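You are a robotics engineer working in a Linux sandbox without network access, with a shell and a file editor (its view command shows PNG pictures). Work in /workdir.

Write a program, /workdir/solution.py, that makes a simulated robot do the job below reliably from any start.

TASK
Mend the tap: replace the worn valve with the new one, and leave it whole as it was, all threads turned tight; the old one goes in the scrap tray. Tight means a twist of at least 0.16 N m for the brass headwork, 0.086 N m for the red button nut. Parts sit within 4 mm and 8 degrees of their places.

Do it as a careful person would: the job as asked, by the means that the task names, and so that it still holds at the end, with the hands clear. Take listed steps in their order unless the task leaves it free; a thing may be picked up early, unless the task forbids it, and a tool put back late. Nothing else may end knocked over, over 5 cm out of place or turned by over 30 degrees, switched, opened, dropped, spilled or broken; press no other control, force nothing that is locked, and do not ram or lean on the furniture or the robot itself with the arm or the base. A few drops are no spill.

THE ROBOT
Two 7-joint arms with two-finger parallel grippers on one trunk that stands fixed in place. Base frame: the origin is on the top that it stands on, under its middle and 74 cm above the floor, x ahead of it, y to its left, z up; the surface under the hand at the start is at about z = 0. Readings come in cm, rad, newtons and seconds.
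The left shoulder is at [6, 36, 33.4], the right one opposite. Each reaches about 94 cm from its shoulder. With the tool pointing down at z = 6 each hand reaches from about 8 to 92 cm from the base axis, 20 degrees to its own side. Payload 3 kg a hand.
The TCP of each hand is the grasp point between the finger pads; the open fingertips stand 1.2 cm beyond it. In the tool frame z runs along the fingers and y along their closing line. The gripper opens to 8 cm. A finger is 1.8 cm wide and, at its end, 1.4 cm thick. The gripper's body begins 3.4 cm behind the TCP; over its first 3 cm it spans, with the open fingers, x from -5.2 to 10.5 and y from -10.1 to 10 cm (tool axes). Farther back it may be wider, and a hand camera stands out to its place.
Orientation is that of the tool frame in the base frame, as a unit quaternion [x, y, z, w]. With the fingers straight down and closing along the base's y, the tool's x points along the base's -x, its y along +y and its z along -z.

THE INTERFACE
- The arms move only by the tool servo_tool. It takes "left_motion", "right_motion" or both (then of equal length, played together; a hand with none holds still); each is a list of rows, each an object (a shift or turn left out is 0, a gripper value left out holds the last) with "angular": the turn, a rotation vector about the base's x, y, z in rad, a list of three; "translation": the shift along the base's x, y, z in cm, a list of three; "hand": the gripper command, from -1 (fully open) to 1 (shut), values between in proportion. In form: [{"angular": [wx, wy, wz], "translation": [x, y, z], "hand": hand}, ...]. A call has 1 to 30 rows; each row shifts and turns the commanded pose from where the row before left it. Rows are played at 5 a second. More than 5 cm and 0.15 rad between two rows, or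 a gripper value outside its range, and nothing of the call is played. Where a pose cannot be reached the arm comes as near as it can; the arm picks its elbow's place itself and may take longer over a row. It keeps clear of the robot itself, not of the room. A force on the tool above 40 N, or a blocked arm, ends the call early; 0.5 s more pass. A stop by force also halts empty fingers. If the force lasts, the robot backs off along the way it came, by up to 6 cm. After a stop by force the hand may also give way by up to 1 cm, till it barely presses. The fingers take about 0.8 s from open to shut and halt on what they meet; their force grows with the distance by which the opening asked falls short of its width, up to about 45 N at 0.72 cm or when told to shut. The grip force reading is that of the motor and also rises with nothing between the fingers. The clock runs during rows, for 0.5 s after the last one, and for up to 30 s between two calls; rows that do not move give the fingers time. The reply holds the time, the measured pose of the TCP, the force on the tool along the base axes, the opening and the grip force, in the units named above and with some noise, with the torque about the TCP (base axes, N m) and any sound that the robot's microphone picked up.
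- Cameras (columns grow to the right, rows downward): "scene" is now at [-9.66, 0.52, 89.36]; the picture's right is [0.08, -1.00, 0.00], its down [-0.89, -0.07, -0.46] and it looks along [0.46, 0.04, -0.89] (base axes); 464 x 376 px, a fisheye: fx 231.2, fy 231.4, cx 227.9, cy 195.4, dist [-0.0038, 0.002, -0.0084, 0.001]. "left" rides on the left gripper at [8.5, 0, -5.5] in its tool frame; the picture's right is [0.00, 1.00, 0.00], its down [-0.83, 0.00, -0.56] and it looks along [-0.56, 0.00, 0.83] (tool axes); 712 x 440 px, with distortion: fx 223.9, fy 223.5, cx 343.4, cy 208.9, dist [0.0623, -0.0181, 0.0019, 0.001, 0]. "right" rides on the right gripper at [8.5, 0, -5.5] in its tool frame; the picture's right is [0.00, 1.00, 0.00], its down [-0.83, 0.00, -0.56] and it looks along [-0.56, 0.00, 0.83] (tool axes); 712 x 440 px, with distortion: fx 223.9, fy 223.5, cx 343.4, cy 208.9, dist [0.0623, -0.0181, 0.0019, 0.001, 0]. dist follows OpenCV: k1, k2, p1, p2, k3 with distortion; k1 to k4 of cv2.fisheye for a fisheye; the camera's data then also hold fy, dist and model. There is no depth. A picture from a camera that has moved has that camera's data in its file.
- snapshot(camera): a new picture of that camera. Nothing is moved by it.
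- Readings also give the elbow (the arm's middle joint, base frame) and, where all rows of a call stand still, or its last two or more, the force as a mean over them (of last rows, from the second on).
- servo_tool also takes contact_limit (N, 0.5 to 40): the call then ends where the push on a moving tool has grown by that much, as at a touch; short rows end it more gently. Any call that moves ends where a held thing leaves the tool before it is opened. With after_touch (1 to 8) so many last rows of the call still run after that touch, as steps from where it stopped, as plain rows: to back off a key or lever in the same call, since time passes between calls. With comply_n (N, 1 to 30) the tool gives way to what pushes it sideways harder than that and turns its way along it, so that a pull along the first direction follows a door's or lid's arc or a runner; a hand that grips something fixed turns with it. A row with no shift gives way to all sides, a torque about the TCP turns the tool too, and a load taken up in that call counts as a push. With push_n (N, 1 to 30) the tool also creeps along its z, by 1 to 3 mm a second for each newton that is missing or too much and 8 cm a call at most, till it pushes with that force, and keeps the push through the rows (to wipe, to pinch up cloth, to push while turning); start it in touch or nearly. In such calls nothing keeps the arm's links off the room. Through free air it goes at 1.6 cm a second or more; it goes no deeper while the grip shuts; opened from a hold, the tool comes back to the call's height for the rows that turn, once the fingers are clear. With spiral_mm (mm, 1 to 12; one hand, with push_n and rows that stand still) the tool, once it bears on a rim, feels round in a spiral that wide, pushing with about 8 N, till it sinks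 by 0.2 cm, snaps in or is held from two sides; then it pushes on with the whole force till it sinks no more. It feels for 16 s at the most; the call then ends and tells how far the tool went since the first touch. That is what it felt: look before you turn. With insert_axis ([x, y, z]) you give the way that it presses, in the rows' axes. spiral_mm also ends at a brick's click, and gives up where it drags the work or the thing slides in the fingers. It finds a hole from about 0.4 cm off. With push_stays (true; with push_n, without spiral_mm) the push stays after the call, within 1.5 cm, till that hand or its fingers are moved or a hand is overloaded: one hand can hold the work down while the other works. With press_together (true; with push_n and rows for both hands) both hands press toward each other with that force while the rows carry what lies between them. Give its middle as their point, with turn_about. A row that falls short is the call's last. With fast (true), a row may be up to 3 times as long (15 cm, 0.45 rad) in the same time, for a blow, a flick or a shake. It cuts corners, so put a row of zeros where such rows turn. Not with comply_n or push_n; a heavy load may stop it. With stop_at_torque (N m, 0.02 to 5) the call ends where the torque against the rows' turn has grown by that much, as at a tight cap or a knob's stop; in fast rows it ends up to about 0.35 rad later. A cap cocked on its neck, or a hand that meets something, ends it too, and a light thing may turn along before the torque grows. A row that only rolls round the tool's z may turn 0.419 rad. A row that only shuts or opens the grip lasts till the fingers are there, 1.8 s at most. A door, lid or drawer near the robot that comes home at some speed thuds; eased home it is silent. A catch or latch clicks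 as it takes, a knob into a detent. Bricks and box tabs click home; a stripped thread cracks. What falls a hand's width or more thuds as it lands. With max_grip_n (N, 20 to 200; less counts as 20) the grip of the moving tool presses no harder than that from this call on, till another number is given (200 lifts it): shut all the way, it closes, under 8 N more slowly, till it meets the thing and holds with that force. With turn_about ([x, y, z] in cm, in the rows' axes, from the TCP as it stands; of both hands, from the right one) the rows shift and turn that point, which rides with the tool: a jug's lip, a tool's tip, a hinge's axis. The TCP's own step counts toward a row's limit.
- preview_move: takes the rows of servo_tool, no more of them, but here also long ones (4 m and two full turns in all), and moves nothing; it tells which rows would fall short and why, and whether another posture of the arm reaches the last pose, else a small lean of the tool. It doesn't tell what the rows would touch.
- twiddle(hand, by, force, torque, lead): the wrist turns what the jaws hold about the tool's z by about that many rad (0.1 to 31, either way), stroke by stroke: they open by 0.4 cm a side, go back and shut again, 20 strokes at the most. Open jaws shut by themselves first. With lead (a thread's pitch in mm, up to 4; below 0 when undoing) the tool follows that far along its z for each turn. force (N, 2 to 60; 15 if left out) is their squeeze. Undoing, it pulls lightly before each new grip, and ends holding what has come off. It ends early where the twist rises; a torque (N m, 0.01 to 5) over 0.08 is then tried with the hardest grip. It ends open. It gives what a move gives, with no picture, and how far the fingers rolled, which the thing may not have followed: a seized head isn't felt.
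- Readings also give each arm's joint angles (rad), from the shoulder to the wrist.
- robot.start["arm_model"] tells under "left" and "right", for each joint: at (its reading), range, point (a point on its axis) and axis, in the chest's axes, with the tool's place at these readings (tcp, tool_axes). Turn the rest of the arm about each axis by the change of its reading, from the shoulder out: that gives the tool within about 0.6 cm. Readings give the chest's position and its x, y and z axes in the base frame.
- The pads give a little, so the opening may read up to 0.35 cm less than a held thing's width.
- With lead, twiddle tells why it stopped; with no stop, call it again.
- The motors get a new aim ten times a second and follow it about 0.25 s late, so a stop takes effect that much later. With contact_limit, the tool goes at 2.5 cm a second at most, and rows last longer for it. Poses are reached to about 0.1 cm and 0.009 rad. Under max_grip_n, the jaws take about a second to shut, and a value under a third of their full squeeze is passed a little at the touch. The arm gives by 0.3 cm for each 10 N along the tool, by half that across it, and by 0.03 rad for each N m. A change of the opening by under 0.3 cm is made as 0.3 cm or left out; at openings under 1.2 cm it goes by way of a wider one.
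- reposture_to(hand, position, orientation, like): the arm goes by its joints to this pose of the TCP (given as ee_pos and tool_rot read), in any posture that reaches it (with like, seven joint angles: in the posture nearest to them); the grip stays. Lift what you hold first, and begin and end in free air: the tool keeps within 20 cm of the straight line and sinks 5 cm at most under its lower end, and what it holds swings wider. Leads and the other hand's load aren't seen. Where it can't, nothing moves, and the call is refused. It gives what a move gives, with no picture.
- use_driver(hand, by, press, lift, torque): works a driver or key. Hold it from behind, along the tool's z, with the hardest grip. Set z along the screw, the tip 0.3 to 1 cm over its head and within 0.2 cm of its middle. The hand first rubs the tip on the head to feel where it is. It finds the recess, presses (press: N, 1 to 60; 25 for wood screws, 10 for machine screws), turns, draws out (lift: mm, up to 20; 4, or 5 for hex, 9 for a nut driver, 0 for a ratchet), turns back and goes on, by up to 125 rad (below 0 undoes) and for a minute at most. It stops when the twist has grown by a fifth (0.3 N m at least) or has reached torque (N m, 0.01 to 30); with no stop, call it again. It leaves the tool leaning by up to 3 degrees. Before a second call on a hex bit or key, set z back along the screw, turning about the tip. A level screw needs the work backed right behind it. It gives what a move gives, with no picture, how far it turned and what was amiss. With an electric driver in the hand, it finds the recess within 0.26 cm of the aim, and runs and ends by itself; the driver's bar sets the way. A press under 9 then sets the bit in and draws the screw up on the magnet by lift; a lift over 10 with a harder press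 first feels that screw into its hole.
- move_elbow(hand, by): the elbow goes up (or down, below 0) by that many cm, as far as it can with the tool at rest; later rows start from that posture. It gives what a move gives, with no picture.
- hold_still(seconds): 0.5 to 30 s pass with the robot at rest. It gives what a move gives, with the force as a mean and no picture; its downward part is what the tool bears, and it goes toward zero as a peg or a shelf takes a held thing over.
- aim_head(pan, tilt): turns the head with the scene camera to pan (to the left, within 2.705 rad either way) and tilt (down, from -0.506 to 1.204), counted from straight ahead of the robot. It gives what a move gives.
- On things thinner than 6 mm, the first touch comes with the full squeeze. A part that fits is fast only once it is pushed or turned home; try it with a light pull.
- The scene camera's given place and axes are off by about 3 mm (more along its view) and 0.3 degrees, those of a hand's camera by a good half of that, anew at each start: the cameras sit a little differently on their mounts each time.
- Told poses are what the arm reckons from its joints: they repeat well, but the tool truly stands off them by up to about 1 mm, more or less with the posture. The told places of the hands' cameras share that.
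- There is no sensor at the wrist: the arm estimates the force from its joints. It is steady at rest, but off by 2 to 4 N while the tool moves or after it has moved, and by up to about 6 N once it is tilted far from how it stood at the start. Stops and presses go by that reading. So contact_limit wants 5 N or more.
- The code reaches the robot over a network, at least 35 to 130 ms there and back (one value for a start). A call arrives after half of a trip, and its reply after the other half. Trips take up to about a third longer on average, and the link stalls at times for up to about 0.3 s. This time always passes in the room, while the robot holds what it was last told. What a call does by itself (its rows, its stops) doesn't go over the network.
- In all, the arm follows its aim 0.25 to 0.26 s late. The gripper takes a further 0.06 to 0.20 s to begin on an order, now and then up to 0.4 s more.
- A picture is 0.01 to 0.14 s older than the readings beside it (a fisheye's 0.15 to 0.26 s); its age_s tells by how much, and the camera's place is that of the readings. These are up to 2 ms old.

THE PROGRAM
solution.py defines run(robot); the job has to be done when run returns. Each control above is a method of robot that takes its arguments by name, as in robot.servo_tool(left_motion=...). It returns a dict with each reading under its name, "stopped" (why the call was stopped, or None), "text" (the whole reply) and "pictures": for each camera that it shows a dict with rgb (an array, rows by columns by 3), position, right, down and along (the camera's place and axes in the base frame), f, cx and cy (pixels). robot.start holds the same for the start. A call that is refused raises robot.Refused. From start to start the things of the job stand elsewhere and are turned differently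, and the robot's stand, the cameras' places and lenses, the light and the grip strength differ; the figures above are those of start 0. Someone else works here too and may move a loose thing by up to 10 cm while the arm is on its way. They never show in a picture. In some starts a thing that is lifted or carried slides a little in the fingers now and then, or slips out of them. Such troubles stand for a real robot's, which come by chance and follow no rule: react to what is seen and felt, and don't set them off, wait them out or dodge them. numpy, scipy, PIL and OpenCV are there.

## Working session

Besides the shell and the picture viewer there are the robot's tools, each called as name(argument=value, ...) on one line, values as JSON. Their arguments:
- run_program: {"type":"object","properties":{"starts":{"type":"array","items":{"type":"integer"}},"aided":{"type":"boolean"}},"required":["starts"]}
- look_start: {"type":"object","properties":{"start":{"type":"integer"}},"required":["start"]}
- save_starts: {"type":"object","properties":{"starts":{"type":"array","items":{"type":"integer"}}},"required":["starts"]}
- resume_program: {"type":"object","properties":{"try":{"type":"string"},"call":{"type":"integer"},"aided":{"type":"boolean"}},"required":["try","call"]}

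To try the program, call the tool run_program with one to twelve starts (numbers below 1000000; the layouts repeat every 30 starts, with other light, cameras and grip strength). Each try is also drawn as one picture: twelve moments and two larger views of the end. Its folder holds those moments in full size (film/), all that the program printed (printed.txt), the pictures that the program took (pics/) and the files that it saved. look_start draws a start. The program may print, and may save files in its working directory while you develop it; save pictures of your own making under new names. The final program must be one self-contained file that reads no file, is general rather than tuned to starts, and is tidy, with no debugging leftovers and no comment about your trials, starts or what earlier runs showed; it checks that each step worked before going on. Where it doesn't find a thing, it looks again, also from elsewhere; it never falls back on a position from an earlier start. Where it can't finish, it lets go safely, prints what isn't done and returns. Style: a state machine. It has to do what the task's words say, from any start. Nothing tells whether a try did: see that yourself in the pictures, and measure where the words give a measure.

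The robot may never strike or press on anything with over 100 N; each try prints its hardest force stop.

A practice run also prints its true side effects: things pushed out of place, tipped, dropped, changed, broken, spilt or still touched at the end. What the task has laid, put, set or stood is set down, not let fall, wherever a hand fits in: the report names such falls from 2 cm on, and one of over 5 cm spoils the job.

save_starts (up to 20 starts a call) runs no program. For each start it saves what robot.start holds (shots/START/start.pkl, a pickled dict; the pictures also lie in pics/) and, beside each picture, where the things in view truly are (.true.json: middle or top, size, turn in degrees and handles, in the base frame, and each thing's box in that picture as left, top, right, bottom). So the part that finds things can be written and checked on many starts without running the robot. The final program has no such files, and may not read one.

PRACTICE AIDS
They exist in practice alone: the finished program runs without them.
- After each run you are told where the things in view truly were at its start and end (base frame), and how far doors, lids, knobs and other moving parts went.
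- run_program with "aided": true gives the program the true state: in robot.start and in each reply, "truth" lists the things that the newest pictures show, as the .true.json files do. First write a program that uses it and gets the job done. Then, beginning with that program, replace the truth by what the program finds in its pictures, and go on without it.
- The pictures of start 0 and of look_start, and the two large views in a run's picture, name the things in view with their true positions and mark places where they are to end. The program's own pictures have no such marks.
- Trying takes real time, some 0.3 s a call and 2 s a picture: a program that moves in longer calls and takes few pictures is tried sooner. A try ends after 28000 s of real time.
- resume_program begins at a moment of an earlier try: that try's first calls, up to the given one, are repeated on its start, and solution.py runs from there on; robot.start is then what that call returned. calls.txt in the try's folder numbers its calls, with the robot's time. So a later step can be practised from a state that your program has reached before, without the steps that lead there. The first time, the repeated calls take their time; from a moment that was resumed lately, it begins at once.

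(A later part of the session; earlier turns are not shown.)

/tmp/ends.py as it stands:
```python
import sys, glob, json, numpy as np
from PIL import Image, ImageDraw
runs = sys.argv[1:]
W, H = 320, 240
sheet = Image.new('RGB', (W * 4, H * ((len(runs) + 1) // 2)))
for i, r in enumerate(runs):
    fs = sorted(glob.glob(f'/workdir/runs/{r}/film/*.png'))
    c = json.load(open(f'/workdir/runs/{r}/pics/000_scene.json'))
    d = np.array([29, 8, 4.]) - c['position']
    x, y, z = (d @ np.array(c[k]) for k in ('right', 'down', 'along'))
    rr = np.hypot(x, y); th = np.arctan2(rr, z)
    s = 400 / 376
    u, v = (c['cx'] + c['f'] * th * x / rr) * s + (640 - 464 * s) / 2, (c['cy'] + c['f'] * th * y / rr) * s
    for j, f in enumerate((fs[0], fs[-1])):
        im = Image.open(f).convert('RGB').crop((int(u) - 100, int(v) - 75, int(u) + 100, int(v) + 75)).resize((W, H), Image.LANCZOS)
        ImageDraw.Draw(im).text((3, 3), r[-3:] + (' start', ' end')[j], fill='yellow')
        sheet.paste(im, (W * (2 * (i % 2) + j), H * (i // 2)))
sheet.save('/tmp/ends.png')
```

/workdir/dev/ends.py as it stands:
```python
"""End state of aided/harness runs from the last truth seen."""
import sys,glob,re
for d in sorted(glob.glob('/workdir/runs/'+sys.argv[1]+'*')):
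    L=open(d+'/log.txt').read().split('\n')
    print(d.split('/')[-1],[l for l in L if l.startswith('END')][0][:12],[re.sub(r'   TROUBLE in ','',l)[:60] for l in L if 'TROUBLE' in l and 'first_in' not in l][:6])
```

run_program(starts=[163,161], aided=true)

```text
start 163: the program ran to its end; ended at 879 s after 573 calls; force stops 1, the hardest at 40 N; side effects: none; picture: runs/057_start163/film.png
truly, at the start (base frame, cm): pillar tap middle [19.9, 17.8, 4.8], turned -66.0 degrees; new valve middle [27.0, 37.0, 2.6], turned -90.0 degrees; bell cover middle [21.2, 18.4, 11.0], turned -66.0 degrees; black spindle collar middle [21.2, 18.4, 13.1], turned -66.0 degrees; cross handle middle [21.2, 18.4, 14.4], turned -66.0 degrees; red button nut middle [21.2, 18.4, 15.6], turned -66.0 degrees; scrap top [28.2, -14.9, 0.4], turned -109.0 degrees; orange t-shirt middle [59.3, 13.9, 3.6], its own corners (two of the hem, then the upper outer ends) [[51.4, 13.5, 0.5], [58.6, 14.3, 0.5], [64.2, 4.1, 0.5], [53.8, 21.6, 0.5]], the middle of its top edge [67.7, 11.6, 0.9], 21% lying open; white washing tub middle [59.0, 13.0, 4.5], turned -90.0 degrees; tap leaflet middle [48.9, 52.7, 13.3], turned -85.0 degrees
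truly, at the end (base frame, cm): pillar tap middle [19.9, 17.8, 4.8], turned -66.0 degrees; new valve middle [21.3, 18.4, 9.8], turned -91.0 degrees; bell cover middle [21.2, 18.5, 11.0], turned -70.0 degrees; black spindle collar middle [21.2, 18.5, 13.1], turned -68.0 degrees; cross handle middle [21.3, 18.4, 14.4], turned -67.0 degrees; red button nut middle [21.3, 18.4, 15.6], turned 81.0 degrees; worn valve middle [29.6, -13.9, 2.1], turned -66.0 degrees; scrap top [28.2, -14.9, 0.4], turned -109.0 degrees; scrap tray middle [28.2, -14.9, 1.3], turned -109.0 degrees; tap leaflet middle [48.9, 52.7, 13.3], turned -85.0 degrees
brass headwork: stopped in row 3 (right hand): the held thing left the tool; the commanded pose is now the measured one
The tap is mended and the worn valve is in the scrap tray.

start 161: the program ran to its end; ended at 1337 s after 954 calls; force stops 1, the hardest at 40 N; side effects: none; picture: runs/057_start161/film.png
truly, at the start (base frame, cm): pillar tap middle [25.5, 23.6, 4.8], turned -119.0 degrees; new valve middle [27.5, 41.2, 2.6], turned -92.0 degrees; bell cover middle [26.8, 22.9, 11.0], turned -119.0 degrees; black spindle collar middle [26.8, 22.9, 13.1], turned -119.0 degrees; cross handle middle [26.8, 22.9, 14.4], turned -119.0 degrees; red button nut middle [26.8, 22.9, 15.6], turned -119.0 degrees; scrap top [29.1, -13.9, 0.4], turned -110.0 degrees; tap leaflet middle [49.1, 56.9, 13.3], turned -86.0 degrees; orange t-shirt middle [59.3, 18.9, 3.6], its own corners (two of the hem, then the upper outer ends) [[51.4, 18.5, 0.5], [58.6, 19.3, 0.5], [64.2, 9.1, 0.5], [53.8, 26.6, 0.5]], the middle of its top edge [67.7, 16.6, 0.9], 21% lying open; white washing tub middle [59.0, 18.0, 4.5], turned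 -90.0 degrees; spares board middle [27.5, 41.2, 0.5], turned -92.0 degrees
truly, at the end (base frame, cm): pillar tap middle [25.5, 23.6, 4.8], turned -119.0 degrees; new valve middle [26.8, 22.7, 9.8], turned 121.0 degrees; bell cover middle [26.8, 22.8, 11.0], turned -128.0 degrees; black spindle collar middle [26.8, 22.8, 13.1], turned -118.0 degrees; cross handle middle [26.8, 22.9, 14.4], turned -118.0 degrees; red button nut middle [26.8, 22.9, 15.6], turned -28.0 degrees; worn valve middle [30.4, -12.9, 2.1], turned -149.0 degrees; scrap top [29.1, -13.9, 0.4], turned -110.0 degrees; scrap tray middle [29.1, -13.9, 1.3], turned -110.0 degrees; tap leaflet middle [49.1, 56.9, 13.3], turned -86.0 degrees
new valve: the hand cannot get there
new valve: stopped in row 3 (right hand): the held thing left the tool; the commanded pose is now the measured one
brass headwork: stopped in row 4 (right hand): the held thing left the tool; the commanded pose is now the measured one
brass headwork: looking for it
brass headwork: looking for it
The tap is mended and the worn valve is in the scrap tray.
```

```bash
cd /workdir && dev/mk2.sh && cmp solution.py dev/clean_055.py && echo "clean build restored"; n=$(grep -n "TROUBLE" runs/057_start161/log.txt | head -1 | cut -d: -f1); sed -n "$((n-16)),$((n+26))p" runs/057_start161/log.txt | cut -c1-200; grep -n "def follow" -A32 dev/s/a_arm.py
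```

```text
1583 /workdir/solution.py
clean build restored
   first_in_reach [33.41, 39.95, 10.55] yaw -0.23 lean 0.00
      .  362.9 servo 1   [24.54, -11.52, 13.46] F [0.1, 1.4, -0.7] T -0.07 w 8.0 q [0.8, -0.3, 0.2, 3.0, 0.1, 0.4, -2.0] 
      .  368.4 servo 24 [-1.0]  [33.4, 39.92, 13.5] F [0.8, 0.0, -0.9] T 0.09 w 8.0 q [1.2, 1.3, -0.0, 0.6, 0.0, 1.3, 1.5] 
      .  369.2 servo 1   [33.45, 39.9, 13.42] F [0.8, 0.0, -1.0] T 0.11 w 8.0 q [1.2, 1.3, -0.0, 0.6, 0.0, 1.3, 1.5] 
      .  370.2 servo 1   [33.45, 39.96, 10.58] F [-0.1, 0.4, -1.6] T 0.07 w 8.0 q [1.2, 1.3, -0.0, 0.5, 0.0, 1.3, 1.5] 
      find_part new valve 1 [27.57, 41.21, 2.55] yaw 2 tilt 0 score 0.70
      find_part new valve 1 [27.57, 41.21, 2.55] yaw 2 tilt 0 score 0.70
      find_part brass headwork 1 [27.14, 41.31, 4.25] yaw 47 tilt 0 score 0.33
      find_part spindle collar 1 [27.47, 41.24, 1.5] yaw 2 tilt 0 score 0.65
      find_part red button nut 1 [27.78, 41.06, 1.5] yaw 7 tilt 180 score 0.42
      find_part bell cover 1 [28.68, 41.0, 2.87] yaw 318 tilt 115 score 0.16
      find_part cross handle 1 [27.46, 41.27, 1.55] yaw 78 tilt 0 score 0.15
   examine [27.6, 41.3] -> [27.57, 41.21, 2.55] yaw 2 tilt 0 score 0.70 | true [27.5, 41.2, 2.6] yaw -92.0 tilt 0
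 370.2 PICK new valve previews 24 cpu 22
   first_in_reach [27.57, 41.21, 3.8] yaw 2.36 lean 0.00
      .  379.9 servo 20 [0.4]  [28.33, 41.01, 9.12] F [1.0, 0.2, -1.7] T 0.0 w 2.48 q [1.1, 1.3, 0.7, 0.6, -0.7, 1.3, -0.6] 
   TROUBLE in pick : the hand cannot get there
 379.9 RECOVER new valve previews 39 cpu 23
      .  380.7 servo 1   [28.31, 41.03, 9.15] F [1.1, 0.2, -1.7] T 0.0 w 2.48 q [1.1, 1.3, 0.7, 0.6, -0.7, 1.3, -0.6] 
      .  381.6 servo 1 [0.38]  [28.31, 41.03, 9.14] F [1.0, 0.3, -1.7] T 0.0 w 2.48 q [1.1, 1.3, 0.7, 0.6, -0.7, 1.3, -0.6] 
      .  383.9 servo 2   [28.37, 41.09, 13.69] F [0.7, 0.7, -0.7] T 0.0 w 2.48 q [1.0, 1.4, 1.2, 0.6, -1.2, 1.5, -0.5] 
      .  384.8 move_ 0  {'hand': 'right', 'by': 30} [28.29, 41.06, 13.63] F [0.6, 0.6, -1.1] T 0.01 w 2.48 q [1.0, 1.4, 1.2, 0.6, -1.2, 1.5, -0.5] 
      .  388.7 servo 16   [35.96, -10.03, 27.93] F [0.6, 2.3, -1.7] T -0.08 w 2.48 q [-1.0, 1.3, 2.0, 2.5, -1.1, 1.5, -0.5] 
      .  393.7 repos 0  {'hand': 'right', 'position': [36.0, -10.0, 28.0], 'orientation': [-0.851073813894935, 0.5250460582675862, 0.0, 0.0], 'like': [0.714090698612158, -0.2, 0.0, 2.5, 0.0, 0.8, -1.3
 393.7 FIND new valve previews 40 cpu 23
   first_in_reach [33.26, 39.32, 10.55] yaw -0.32 lean 0.00
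      .  400.1 servo 18 [-1.0]  [33.19, 39.3, 13.44] F [0.2, 0.9, -1.4] T -0.02 w 7.94 q [1.2, 1.2, 0.0, 0.7, -0.0, 1.2, 1.6] 
      .  400.9 servo 1   [33.21, 39.31, 13.46] F [0.3, 0.9, -1.6] T -0.02 w 7.94 q [1.2, 1.2, 0.0, 0.7, -0.0, 1.2, 1.6] 
      .  401.8 servo 1   [33.21, 39.32, 10.64] F [0.0, 1.4, -1.7] T 0.05 w 7.94 q [1.2, 1.2, 0.0, 0.7, -0.0, 1.2, 1.6] 
      find_part new valve 1 [27.53, 41.2, 2.55] yaw 0 tilt 0 score 0.68
      find_part new valve 1 [27.53, 41.21, 2.55] yaw 0 tilt 0 score 0.67
      find_part brass headwork 1 [27.14, 41.33, 4.25] yaw 96 tilt 0 score 0.32
      find_part spindle collar 1 [27.45, 41.23, 1.5] yaw 0 tilt 0 score 0.60
      find_part red button nut 1 [27.57, 41.4, 1.5] yaw -2 tilt 180 score 0.41
      find_part bell cover 1 [28.45, 40.95, 2.95] yaw 275 tilt 90 score 0.16
      find_part cross handle 1 [27.41, 41.23, 1.55] yaw 0 tilt 0 score 0.13
   examine [27.6, 41.2] -> [27.53, 41.21, 2.55] yaw 0 tilt 0 score 0.67 | true [27.5, 41.2, 2.6] yaw -92.0 tilt 0
 401.8 FETCH new valve previews 52 cpu 26
   first_in_reach [27.53, 41.21, 2.23] yaw -0.26 lean 0.00
      .  409.3 servo 2 [-0.375]  [27.56, 41.16, 9.07] F [1.4, 1.6, -0.7] T -0.06 w 5.46 q [1.0, 1.4, 0.9, 0.7, -1.0, 1.3, 1.8] 
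      .  410.1 servo 1   [27.53, 41.2, 8.29] F [0.2, 1.4, -1.2] T -0.03 w 5.46 q [1.0, 1.4, 0.9, 0.7, -1.0, 1.3, 1.8] 
      .  413.8 servo 13  {'contact_limit': 9} [27.52, 41.04, 2.18] F [0.3, 0.7, -1.9] T 0.01 w 5.46 q [1.2, 1.5, 0.4, 0.5, -0.5, 1.2, 1.7] 
      .  414.8 servo 1  {'contact_limit': 7} [27.57, 41.04, 2.2] F [-0.4, -0.1, -2.4] T -0.04 w 5.46 q [1.2, 1.5, 0.4, 0.5, -0.5, 1.2, 1.7] 
131:    def follow(self, aim, count, rolling=False, width=None, **options):
132-        """Play evenly spaced rows to a pose, each rounded so that the rounding does not add up."""
133-        start, start_rot, way = self.pose, self.rot, self.pose.way_to(aim, count)
134-        if count > 30:
135-            return self.follow(way[29], 30, rolling, width, **options) and self.follow(aim, count - 30, rolling, **options)
136-        rows, at, rot = [], start.pos, start_rot
137-        askew = (start_rot * start.rot.inv()).as_rotvec()
138-        for pose, share in zip(way, np.linspace(1, 0, count + 1)[1:]):
139-            if rolling:
140-                wanted = start_rot * Rotation.from_euler('z', start.yaw - pose.yaw)
141-            else:
142-                wanted = Rotation.from_rotvec(share * askew) * pose.rot
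143-            shift, turn = np.round(pose.pos - at, 2), np.round((wanted * rot.inv()).as_rotvec(), 3)
144-            rows.append({'translation': shift.tolist(), 'angular': turn.tolist()})
145-            at, rot = at + shift, Rotation.from_rotvec(turn) * rot
146-        if width is not None:
147-            rows[0]['hand'] = hand_value(width)
148-        if not self.play(rows, **options):
149-            if 'contact_limit' in options:
150-                self.pose, self.rot = start.at(self.measured[2]), start_rot
151-            return False
152-        self.pose, self.rot = replace(aim, pos=point(at, self.measured[2]) if 'push_n' in options else at), rot
153-        if np.linalg.norm(self.measured - self.pose.pos) > 1.0 or (self.measured_rot * rot.inv()).magnitude() > 0.1:
154-            self.adopt()
155-            raise OutOfReach
156-        return True
157-
158-    def move(self, aim, step=3.5, **options):
159-        """Go straight to a pose. Tells whether nothing stopped the hand."""
160-        turn = math.hypot(aim.yaw - self.pose.yaw, aim.lean - self.pose.lean) + (self.pose.rot * self.rot.inv()).magnitude()
161-        count = max(1, math.ceil(np.linalg.norm(aim.pos - self.pose.pos) / step), math.ceil(turn / 0.135))
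162-        return self.follow(aim, count, **options)
163-
```

run_program(starts=[170,171,172,173,174,175,176,177,178,179])

```text
start 170: the program ran to its end; ended at 953 s after 601 calls; force stops 1, the hardest at 40 N; side effects: none; picture: runs/058_start170/film.png
truly, at the start (base frame, cm): pillar tap middle [22.7, 12.1, 4.8], turned -126.0 degrees; new valve middle [23.3, 30.4, 1.9], turned -23.0 degrees; bell cover middle [23.9, 11.2, 11.0], turned -126.0 degrees; cross handle middle [23.9, 11.2, 14.4], turned -126.0 degrees; scrap top [25.1, -17.0, 0.4], turned -85.0 degrees; tap leaflet middle [43.3, 53.4, 13.3], turned -88.0 degrees
truly, at the end (base frame, cm): pillar tap middle [22.7, 12.1, 4.8], turned -126.0 degrees; new valve middle [23.9, 11.3, 9.8], turned -47.0 degrees; bell cover middle [23.9, 11.3, 11.0], turned -132.0 degrees; black spindle collar middle [23.9, 11.3, 13.1], turned -128.0 degrees; cross handle middle [23.9, 11.3, 14.4], turned -131.0 degrees; red button nut middle [23.9, 11.2, 15.6], turned -39.0 degrees; worn valve middle [26.5, -16.0, 2.1], turned -126.0 degrees; scrap top [25.1, -17.0, 0.4], turned -85.0 degrees; tap leaflet middle [43.3, 53.4, 13.3], turned -88.0 degrees; scrap tray middle [25.1, -17.0, 1.3], turned -85.0 degrees
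new valve: stopped in row 10 (right hand): the force on the tool changed by as much as was asked; the commanded pose now lies on the row's line, as far along as the tool got
The tap is mended and the worn valve is in the scrap tray.

start 171: the program ran to its end; ended at 884 s after 602 calls; force stops 0; side effects: none; picture: runs/058_start171/film.png
truly, at the start (base frame, cm): pillar tap middle [22.7, 7.3, 4.8], turned -128.0 degrees; bell cover middle [23.9, 6.4, 11.0], turned -128.0 degrees; cross handle middle [23.9, 6.4, 14.4], turned -128.0 degrees; scrap top [31.1, -16.5, 0.4], turned -95.0 degrees; tap leaflet middle [47.0, 52.0, 13.3], turned -90.0 degrees; orange t-shirt middle [59.3, 13.9, 3.6], its own corners (two of the hem, then the upper outer ends) [[51.4, 13.5, 0.5], [58.6, 14.3, 0.5], [64.2, 4.1, 0.5], [53.8, 21.6, 0.5]], the middle of its top edge [67.7, 11.6, 0.9], 21% lying open
truly, at the end (base frame, cm): pillar tap middle [22.7, 7.3, 4.8], turned -128.0 degrees; bell cover middle [23.9, 6.4, 11.0], turned -124.0 degrees; black spindle collar middle [24.0, 6.4, 13.1], turned -109.0 degrees; cross handle middle [24.0, 6.4, 14.4], turned -128.0 degrees; red button nut middle [23.9, 6.4, 15.6], turned -36.0 degrees; worn valve middle [32.6, -15.7, 2.1], turned -158.0 degrees; scrap top [31.1, -16.5, 0.4], turned -95.0 degrees; scrap tray middle [31.1, -16.5, 1.3], turned -95.0 degrees; tap leaflet middle [47.0, 52.0, 13.3], turned -90.0 degrees
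spindle collar: it is not between the fingers
spindle collar: looking for it
The tap is mended and the worn valve is in the scrap tray.

start 172: the program ran to its end; ended at 1139 s after 829 calls; force stops 1, the hardest at 40 N; side effects: none; picture: runs/058_start172/film.png
truly, at the start (base frame, cm): pillar tap middle [21.8, 10.9, 4.8], turned -61.0 degrees; new valve middle [22.0, 42.0, 2.6], turned -90.0 degrees; bell cover middle [23.1, 11.6, 11.0], turned -61.0 degrees; cross handle middle [23.1, 11.6, 14.4], turned -61.0 degrees; scrap top [26.4, -11.9, 0.4], turned -75.0 degrees; scrap tray middle [26.4, -11.9, 1.3], turned -75.0 degrees; orange t-shirt middle [54.3, 18.9, 3.6], its own corners (two of the hem, then the upper outer ends) [[46.4, 18.5, 0.5], [53.6, 19.3, 0.5], [59.2, 9.1, 0.5], [48.8, 26.6, 0.5]], the middle of its top edge [62.7, 16.6, 0.9], 21% lying open; white washing tub middle [54.0, 18.0, 4.5], turned -90.0 degrees
truly, at the end (base frame, cm): pillar tap middle [21.8, 10.9, 4.8], turned -61.0 degrees; new valve middle [23.1, 11.6, 9.8], turned 120.0 degrees; bell cover middle [23.1, 11.6, 11.0], turned -69.0 degrees; cross handle middle [23.1, 11.6, 14.4], turned -64.0 degrees; worn valve middle [27.6, -11.2, 2.1], turned -61.0 degrees; scrap top [26.4, -11.9, 0.4], turned -75.0 degrees; scrap tray middle [26.4, -11.9, 1.3], turned -75.0 degrees; tap leaflet middle [44.3, 58.3, 13.3], turned -87.0 degrees
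bell cover: stopped in row 2 (right hand): the held thing left the tool; the commanded pose is now the measured one
brass headwork: its square would leave the handle askew
The tap is mended and the worn valve is in the scrap tray.

start 173: the program ran to its end; ended at 902 s after 1100 calls; force stops 1, the hardest at 41 N; side effects: none; picture: runs/058_start173/film.png
truly, at the start (base frame, cm): pillar tap middle [19.3, -6.5, 4.8], turned -71.0 degrees; bell cover middle [20.7, -6.0, 11.0], turned -71.0 degrees; black spindle collar middle [20.7, -6.0, 13.1], turned -71.0 degrees; cross handle middle [20.7, -6.0, 14.4], turned -71.0 degrees; red button nut middle [20.7, -6.0, 15.6], turned -71.0 degrees; scrap top [21.8, -27.6, 0.4], turned -86.0 degrees; orange t-shirt middle [49.3, 3.9, 3.6], its own corners (two of the hem, then the upper outer ends) [[41.4, 3.5, 0.5], [48.6, 4.3, 0.5], [54.2, -5.9, 0.5], [43.8, 11.6, 0.5]], the middle of its top edge [57.7, 1.6, 0.9], 21% lying open; white washing tub middle [49.0, 3.0, 4.5], turned -90.0 degrees
truly, at the end (base frame, cm): pillar tap middle [19.3, -6.5, 4.8], turned -71.0 degrees; bell cover middle [20.8, -6.0, 11.0], turned -73.0 degrees; cross handle middle [20.8, -6.0, 14.4], turned -72.0 degrees; worn valve middle [25.1, -26.0, 2.1], turned -36.0 degrees; scrap top [21.8, -27.6, 0.4], turned -86.0 degrees; tap leaflet middle [38.3, 41.2, 13.3], turned -94.0 degrees; scrap tray middle [21.8, -27.6, 1.3], turned -86.0 degrees; orange t-shirt middle [49.3, 3.9, 3.6], its own corners (two of the hem, then the upper outer ends) [[41.4, 3.5, 0.5], [48.6, 4.3, 0.5], [54.2, -5.9, 0.5], [43.8, 11.6, 0.5]], the middle of its top edge [57.7, 1.6, 0.9], 21% lying open; white washing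 tub middle [49.0, 3.0, 4.5], turned -90.0 degrees
brass headwork: the hand cannot get there
The tap is mended and the worn valve is in the scrap tray.

start 174: the program ran to its end; ended at 833 s after 548 calls; force stops 0; side effects: none; picture: runs/058_start174/film.png
truly, at the start (base frame, cm): pillar tap middle [31.7, 6.6, 4.8], turned -46.0 degrees; bell cover middle [32.8, 7.7, 11.0], turned -46.0 degrees; cross handle middle [32.8, 7.7, 14.4], turned -46.0 degrees; scrap top [29.1, -21.6, 0.4], turned -97.0 degrees; tap leaflet middle [47.9, 48.2, 13.3], turned -89.0 degrees; orange t-shirt middle [59.3, 8.9, 3.6], its own corners (two of the hem, then the upper outer ends) [[51.4, 8.5, 0.5], [58.6, 9.3, 0.5], [64.2, -0.9, 0.5], [53.8, 16.6, 0.5]], the middle of its top edge [67.7, 6.6, 0.9], 21% lying open; white washing tub middle [59.0, 8.0, 4.5], turned -90.0 degrees; scrap tray middle [29.1, -21.6, 1.3], turned -97.0 degrees
truly, at the end (base frame, cm): pillar tap middle [31.7, 6.6, 4.8], turned -46.0 degrees; bell cover middle [32.8, 7.7, 11.0], turned -52.0 degrees; black spindle collar middle [32.8, 7.7, 13.1], turned -47.0 degrees; cross handle middle [32.8, 7.7, 14.4], turned -50.0 degrees; red button nut middle [32.8, 7.7, 15.6], turned 119.0 degrees; worn valve middle [32.0, -20.3, 2.1], turned -75.0 degrees; scrap top [29.2, -21.6, 0.4], turned -97.0 degrees; scrap tray middle [29.2, -21.6, 1.3], turned -97.0 degrees; tap leaflet middle [47.9, 48.2, 13.3], turned -89.0 degrees
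The tap is mended and the worn valve is in the scrap tray.

start 175: the program ran to its end; ended at 814 s after 527 calls; force stops 0; side effects: none; picture: runs/058_start175/film.png
truly, at the start (base frame, cm): pillar tap middle [17.9, 5.2, 4.8], turned -120.0 degrees; cross handle middle [19.2, 4.5, 14.4], turned -120.0 degrees; scrap top [28.4, -25.1, 0.4], turned -77.0 degrees; tap leaflet middle [48.2, 44.1, 13.3], turned -89.0 degrees; orange t-shirt middle [59.3, 3.9, 3.6], its own corners (two of the hem, then the upper outer ends) [[51.4, 3.5, 0.5], [58.6, 4.3, 0.5], [64.2, -5.9, 0.5], [53.8, 11.6, 0.5]], the middle of its top edge [67.7, 1.6, 0.9], 21% lying open; white washing tub middle [59.0, 3.0, 4.5], turned -90.0 degrees; spares board middle [27.0, 27.0, 0.5], turned -90.0 degrees
truly, at the end (base frame, cm): pillar tap middle [17.9, 5.2, 4.8], turned -120.0 degrees; cross handle middle [19.2, 4.4, 14.4], turned -127.0 degrees; worn valve middle [29.9, -24.5, 2.1], turned -150.0 degrees; scrap top [28.4, -25.1, 0.4], turned -77.0 degrees; scrap tray middle [28.4, -25.1, 1.3], turned -77.0 degrees; tap leaflet middle [48.2, 44.1, 13.3], turned -89.0 degrees; orange t-shirt middle [59.3, 3.9, 3.6], its own corners (two of the hem, then the upper outer ends) [[51.4, 3.5, 0.5], [58.6, 4.3, 0.5], [64.2, -5.9, 0.5], [53.8, 11.6, 0.5]], the middle of its top edge [67.7, 1.6, 0.9], 21% lying open; white washing tub middle [59.0, 3.0, 4.5], turned -90.0 degrees
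The tap is mended and the worn valve is in the scrap tray.

start 176: the program ran to its end; ended at 854 s after 603 calls; force stops 0; side effects: none; picture: runs/058_start176/film.png
truly, at the start (base frame, cm): pillar tap middle [29.9, 10.3, 4.8], turned -123.0 degrees; new valve middle [32.3, 40.4, 2.6], turned -90.0 degrees; bell cover middle [31.2, 9.5, 11.0], turned -123.0 degrees; cross handle middle [31.2, 9.5, 14.4], turned -123.0 degrees; scrap top [34.9, -9.7, 0.4], turned -67.0 degrees; scrap tray middle [34.9, -9.7, 1.3], turned -67.0 degrees; tap leaflet middle [53.8, 58.5, 13.3], turned -89.0 degrees; orange t-shirt middle [64.3, 18.9, 3.6], its own corners (two of the hem, then the upper outer ends) [[56.4, 18.5, 0.5], [63.6, 19.3, 0.5], [69.2, 9.1, 0.5], [58.8, 26.6, 0.5]], the middle of its top edge [72.7, 16.6, 0.9], 21% lying open; white washing tub middle [64.0, 18.0, 4.5], turned -90.0 degrees
truly, at the end (base frame, cm): pillar tap middle [29.9, 10.3, 4.8], turned -123.0 degrees; new valve middle [31.2, 9.4, 9.8], turned -119.0 degrees; bell cover middle [31.2, 9.5, 11.0], turned -153.0 degrees; black spindle collar middle [31.2, 9.5, 13.1], turned -122.0 degrees; cross handle middle [31.2, 9.5, 14.4], turned -128.0 degrees; red button nut middle [31.2, 9.5, 15.6], turned 23.0 degrees; worn valve middle [36.6, -8.8, 2.1], turned -153.0 degrees; scrap top [34.9, -9.7, 0.4], turned -67.0 degrees; scrap tray middle [34.9, -9.7, 1.3], turned -67.0 degrees; tap leaflet middle [53.8, 58.5, 13.3], turned -89.0 degrees
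red button nut: it is not between the fingers
red button nut: looking for it
The tap is mended and the worn valve is in the scrap tray.

start 177: the program ran to its end; ended at 1153 s after 822 calls; force stops 1, the hardest at 40 N; side effects: none; picture: runs/058_start177/film.png
truly, at the start (base frame, cm): pillar tap middle [29.0, 9.0, 4.8], turned -53.0 degrees; new valve middle [27.4, 41.7, 2.6], turned -86.0 degrees; bell cover middle [30.2, 9.9, 11.0], turned -53.0 degrees; black spindle collar middle [30.2, 9.9, 13.1], turned -53.0 degrees; cross handle middle [30.2, 9.9, 14.4], turned -53.0 degrees; red button nut middle [30.2, 9.9, 15.6], turned -53.0 degrees; scrap top [28.7, -12.0, 0.4], turned -65.0 degrees; tap leaflet middle [49.3, 58.9, 13.3], turned -88.0 degrees; orange t-shirt middle [59.3, 18.9, 3.6], its own corners (two of the hem, then the upper outer ends) [[51.4, 18.5, 0.5], [58.6, 19.3, 0.5], [64.2, 9.1, 0.5], [53.8, 26.6, 0.5]], the middle of its top edge [67.7, 16.6, 0.9], 21% lying open; white washing tub middle [59.0, 18.0, 4.5], turned -90.0 degrees; spares board middle [27.4, 41.7, 0.5], turned -86.0 degrees
truly, at the end (base frame, cm): pillar tap middle [29.0, 9.0, 4.8], turned -53.0 degrees; new valve middle [30.2, 9.9, 9.8], turned -116.0 degrees; bell cover middle [30.2, 10.0, 11.0], turned -55.0 degrees; black spindle collar middle [30.2, 9.9, 13.1], turned -54.0 degrees; cross handle middle [30.2, 9.9, 14.4], turned -56.0 degrees; red button nut middle [30.2, 9.9, 15.6], turned 52.0 degrees; worn valve middle [29.8, -11.0, 2.1], turned -53.0 degrees; scrap top [28.7, -12.0, 0.4], turned -65.0 degrees; scrap tray middle [28.7, -12.0, 1.3], turned -65.0 degrees; tap leaflet middle [49.3, 58.9, 13.3],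 turned -88.0 degrees
new valve: the hand cannot get there
brass headwork: its square would leave the handle askew
bell cover: it is not between the fingers
bell cover: looking for it
The tap is mended and the worn valve is in the scrap tray.

start 178: the program ran to its end; ended at 808 s after 533 calls; force stops 0; side effects: none; picture: runs/058_start178/film.png
truly, at the start (base frame, cm): pillar tap middle [22.4, 21.1, 4.8], turned -69.0 degrees; new valve middle [32.0, 37.0, 2.6], turned -90.0 degrees; bell cover middle [23.8, 21.7, 11.0], turned -69.0 degrees; cross handle middle [23.8, 21.7, 14.4], turned -69.0 degrees; scrap top [33.0, -18.7, 0.4], turned -104.0 degrees; tap leaflet middle [54.2, 52.2, 13.3], turned -94.0 degrees; orange t-shirt middle [64.3, 13.9, 3.6], its own corners (two of the hem, then the upper outer ends) [[56.4, 13.5, 0.5], [63.6, 14.3, 0.5], [69.2, 4.1, 0.5], [58.8, 21.6, 0.5]], the middle of its top edge [72.7, 11.6, 0.9], 21% lying open; white washing tub middle [64.0, 13.0, 4.5], turned -90.0 degrees; spares board middle [32.0, 37.0, 0.5], turned -90.0 degrees
truly, at the end (base frame, cm): pillar tap middle [22.4, 21.1, 4.8], turned -69.0 degrees; new valve middle [23.8, 21.7, 9.8], turned -90.0 degrees; bell cover middle [23.8, 21.7, 11.0], turned -69.0 degrees; cross handle middle [23.8, 21.7, 14.4], turned -70.0 degrees; worn valve middle [34.7, -17.9, 2.1], turned -99.0 degrees; scrap top [33.0, -18.7, 0.4], turned -104.0 degrees; scrap tray middle [33.0, -18.7, 1.3], turned -104.0 degrees; tap leaflet middle [54.2, 52.2, 13.3], turned -94.0 degrees
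The tap is mended and the worn valve is in the scrap tray.

start 179: the program ran to its end; ended at 1490 s after 1003 calls; force stops 0; side effects: none; picture: runs/058_start179/film.png
truly, at the start (base frame, cm): pillar tap middle [35.2, 15.0, 4.8], turned -59.0 degrees; bell cover middle [36.4, 15.8, 11.0], turned -59.0 degrees; black spindle collar middle [36.4, 15.8, 13.1], turned -59.0 degrees; cross handle middle [36.4, 15.8, 14.4], turned -59.0 degrees; red button nut middle [36.4, 15.8, 15.6], turned -59.0 degrees; scrap top [27.6, -14.9, 0.4], turned -56.0 degrees; tap leaflet middle [47.7, 52.0, 13.3], turned -92.0 degrees; orange t-shirt middle [59.3, 13.9, 3.6], its own corners (two of the hem, then the upper outer ends) [[51.4, 13.5, 0.5], [58.6, 14.3, 0.5], [64.2, 4.1, 0.5], [53.8, 21.6, 0.5]], the middle of its top edge [67.7, 11.6, 0.9], 21% lying open; white washing tub middle [59.0, 13.0, 4.5], turned -90.0 degrees; scrap tray middle [27.6, -14.9, 1.3], turned -56.0 degrees
truly, at the end (base frame, cm): pillar tap middle [35.2, 15.0, 4.8], turned -59.0 degrees; bell cover middle [36.5, 15.8, 11.0], turned -1.0 degrees; black spindle collar middle [36.5, 15.8, 13.1], turned -59.0 degrees; cross handle middle [36.5, 15.8, 14.4], turned -64.0 degrees; red button nut middle [36.4, 15.8, 15.6], turned 158.0 degrees; worn valve middle [28.8, -13.9, 2.1], turned -59.0 degrees; scrap top [27.6, -14.9, 0.4], turned -56.0 degrees; scrap tray middle [27.6, -14.9, 1.3], turned -56.0 degrees; tap leaflet middle [47.7, 52.0, 13.3], turned -92.0 degrees
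brass headwork: its square would leave the handle askew
bell cover: stopped in row 5 (right hand): the held thing left the tool; the commanded pose is now the measured one
bell cover: looking for it
bell cover: stopped in row 5 (right hand): the held thing left the tool; the commanded pose is now the measured one
bell cover: looking for it
bell cover: stopped in row 5 (right hand): the held thing left the tool; the commanded pose is now the measured one
bell cover: looking for it
The tap is mended and the worn valve is in the scrap tray.
```

```bash
cd /workdir && python3 /tmp/ends.py 058_start{170..179}; cmp solution.py runs/058_start179/solution.py && cmp solution.py runs/055_start150/solution.py && cmp solution.py runs/056_start163/solution.py && echo "same file in all 30 tries"; grep -nE "^(import|from) |truth|pickle|[^._a-z]open\(|np\.load|imread|TODO|start ?[0-9]" solution.py
```

```text
same file in all 30 tries
4:import math
5:from collections import Counter
6:from contextlib import suppress
7:from dataclasses import dataclass, replace
8:from itertools import chain, islice, product, tee
10:import cv2
11:import numpy as np
12:from scipy.ndimage import map_coordinates
13:from scipy.optimize import least_squares, minimize
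14:from scipy.spatial.transform import Rotation
169:    def open(self, width):
```

View /tmp/ends.png

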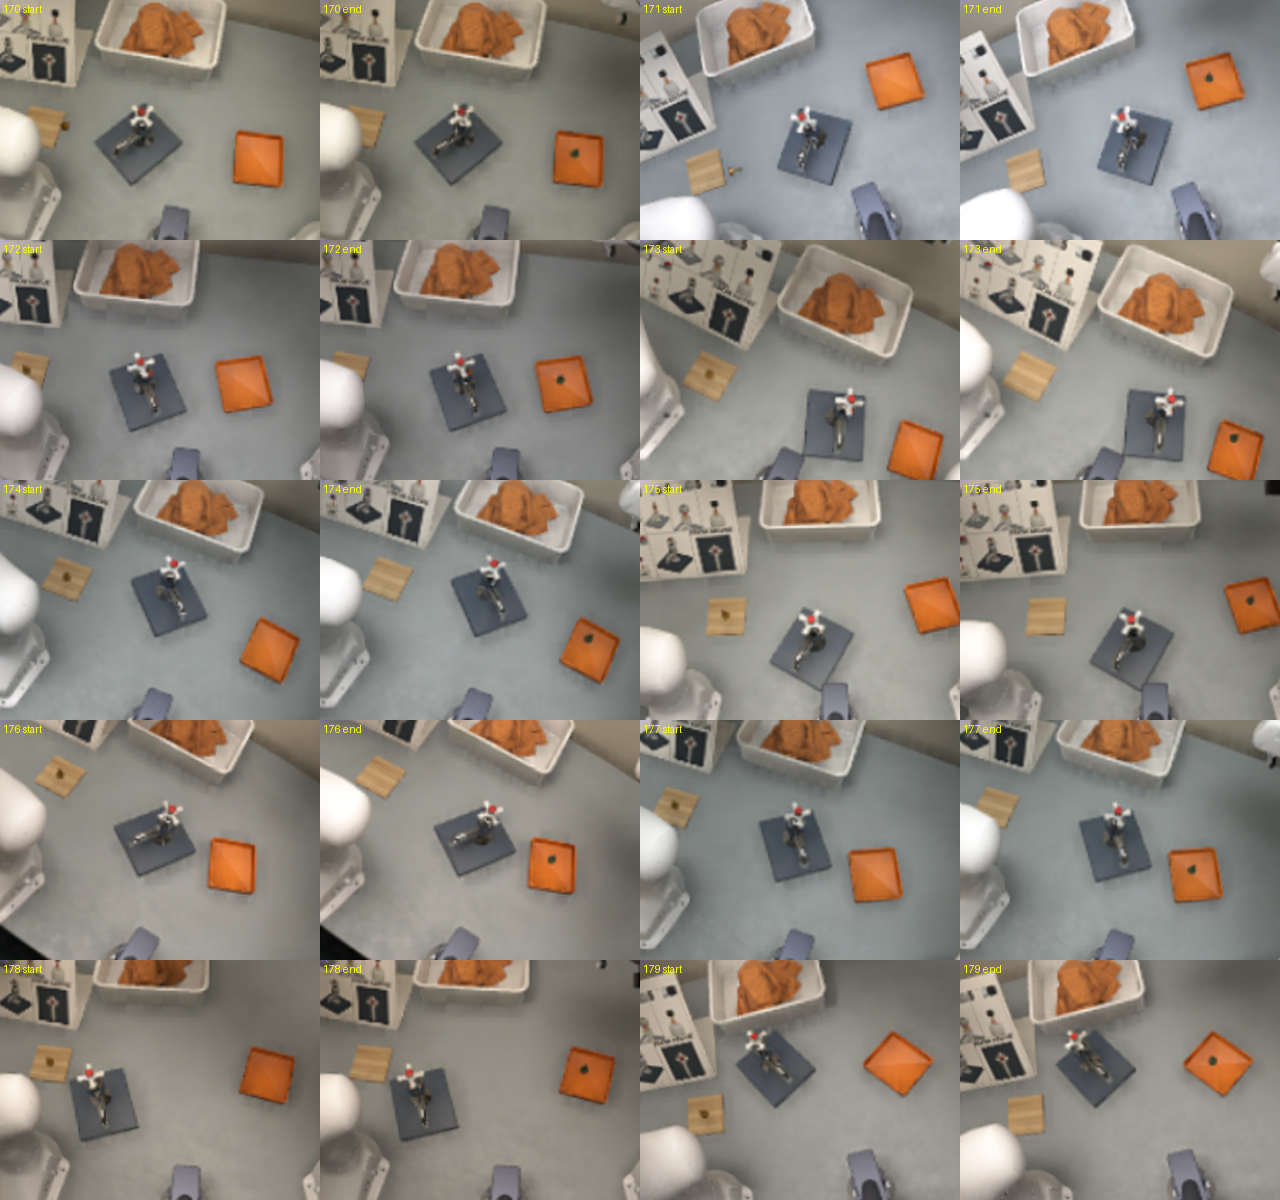

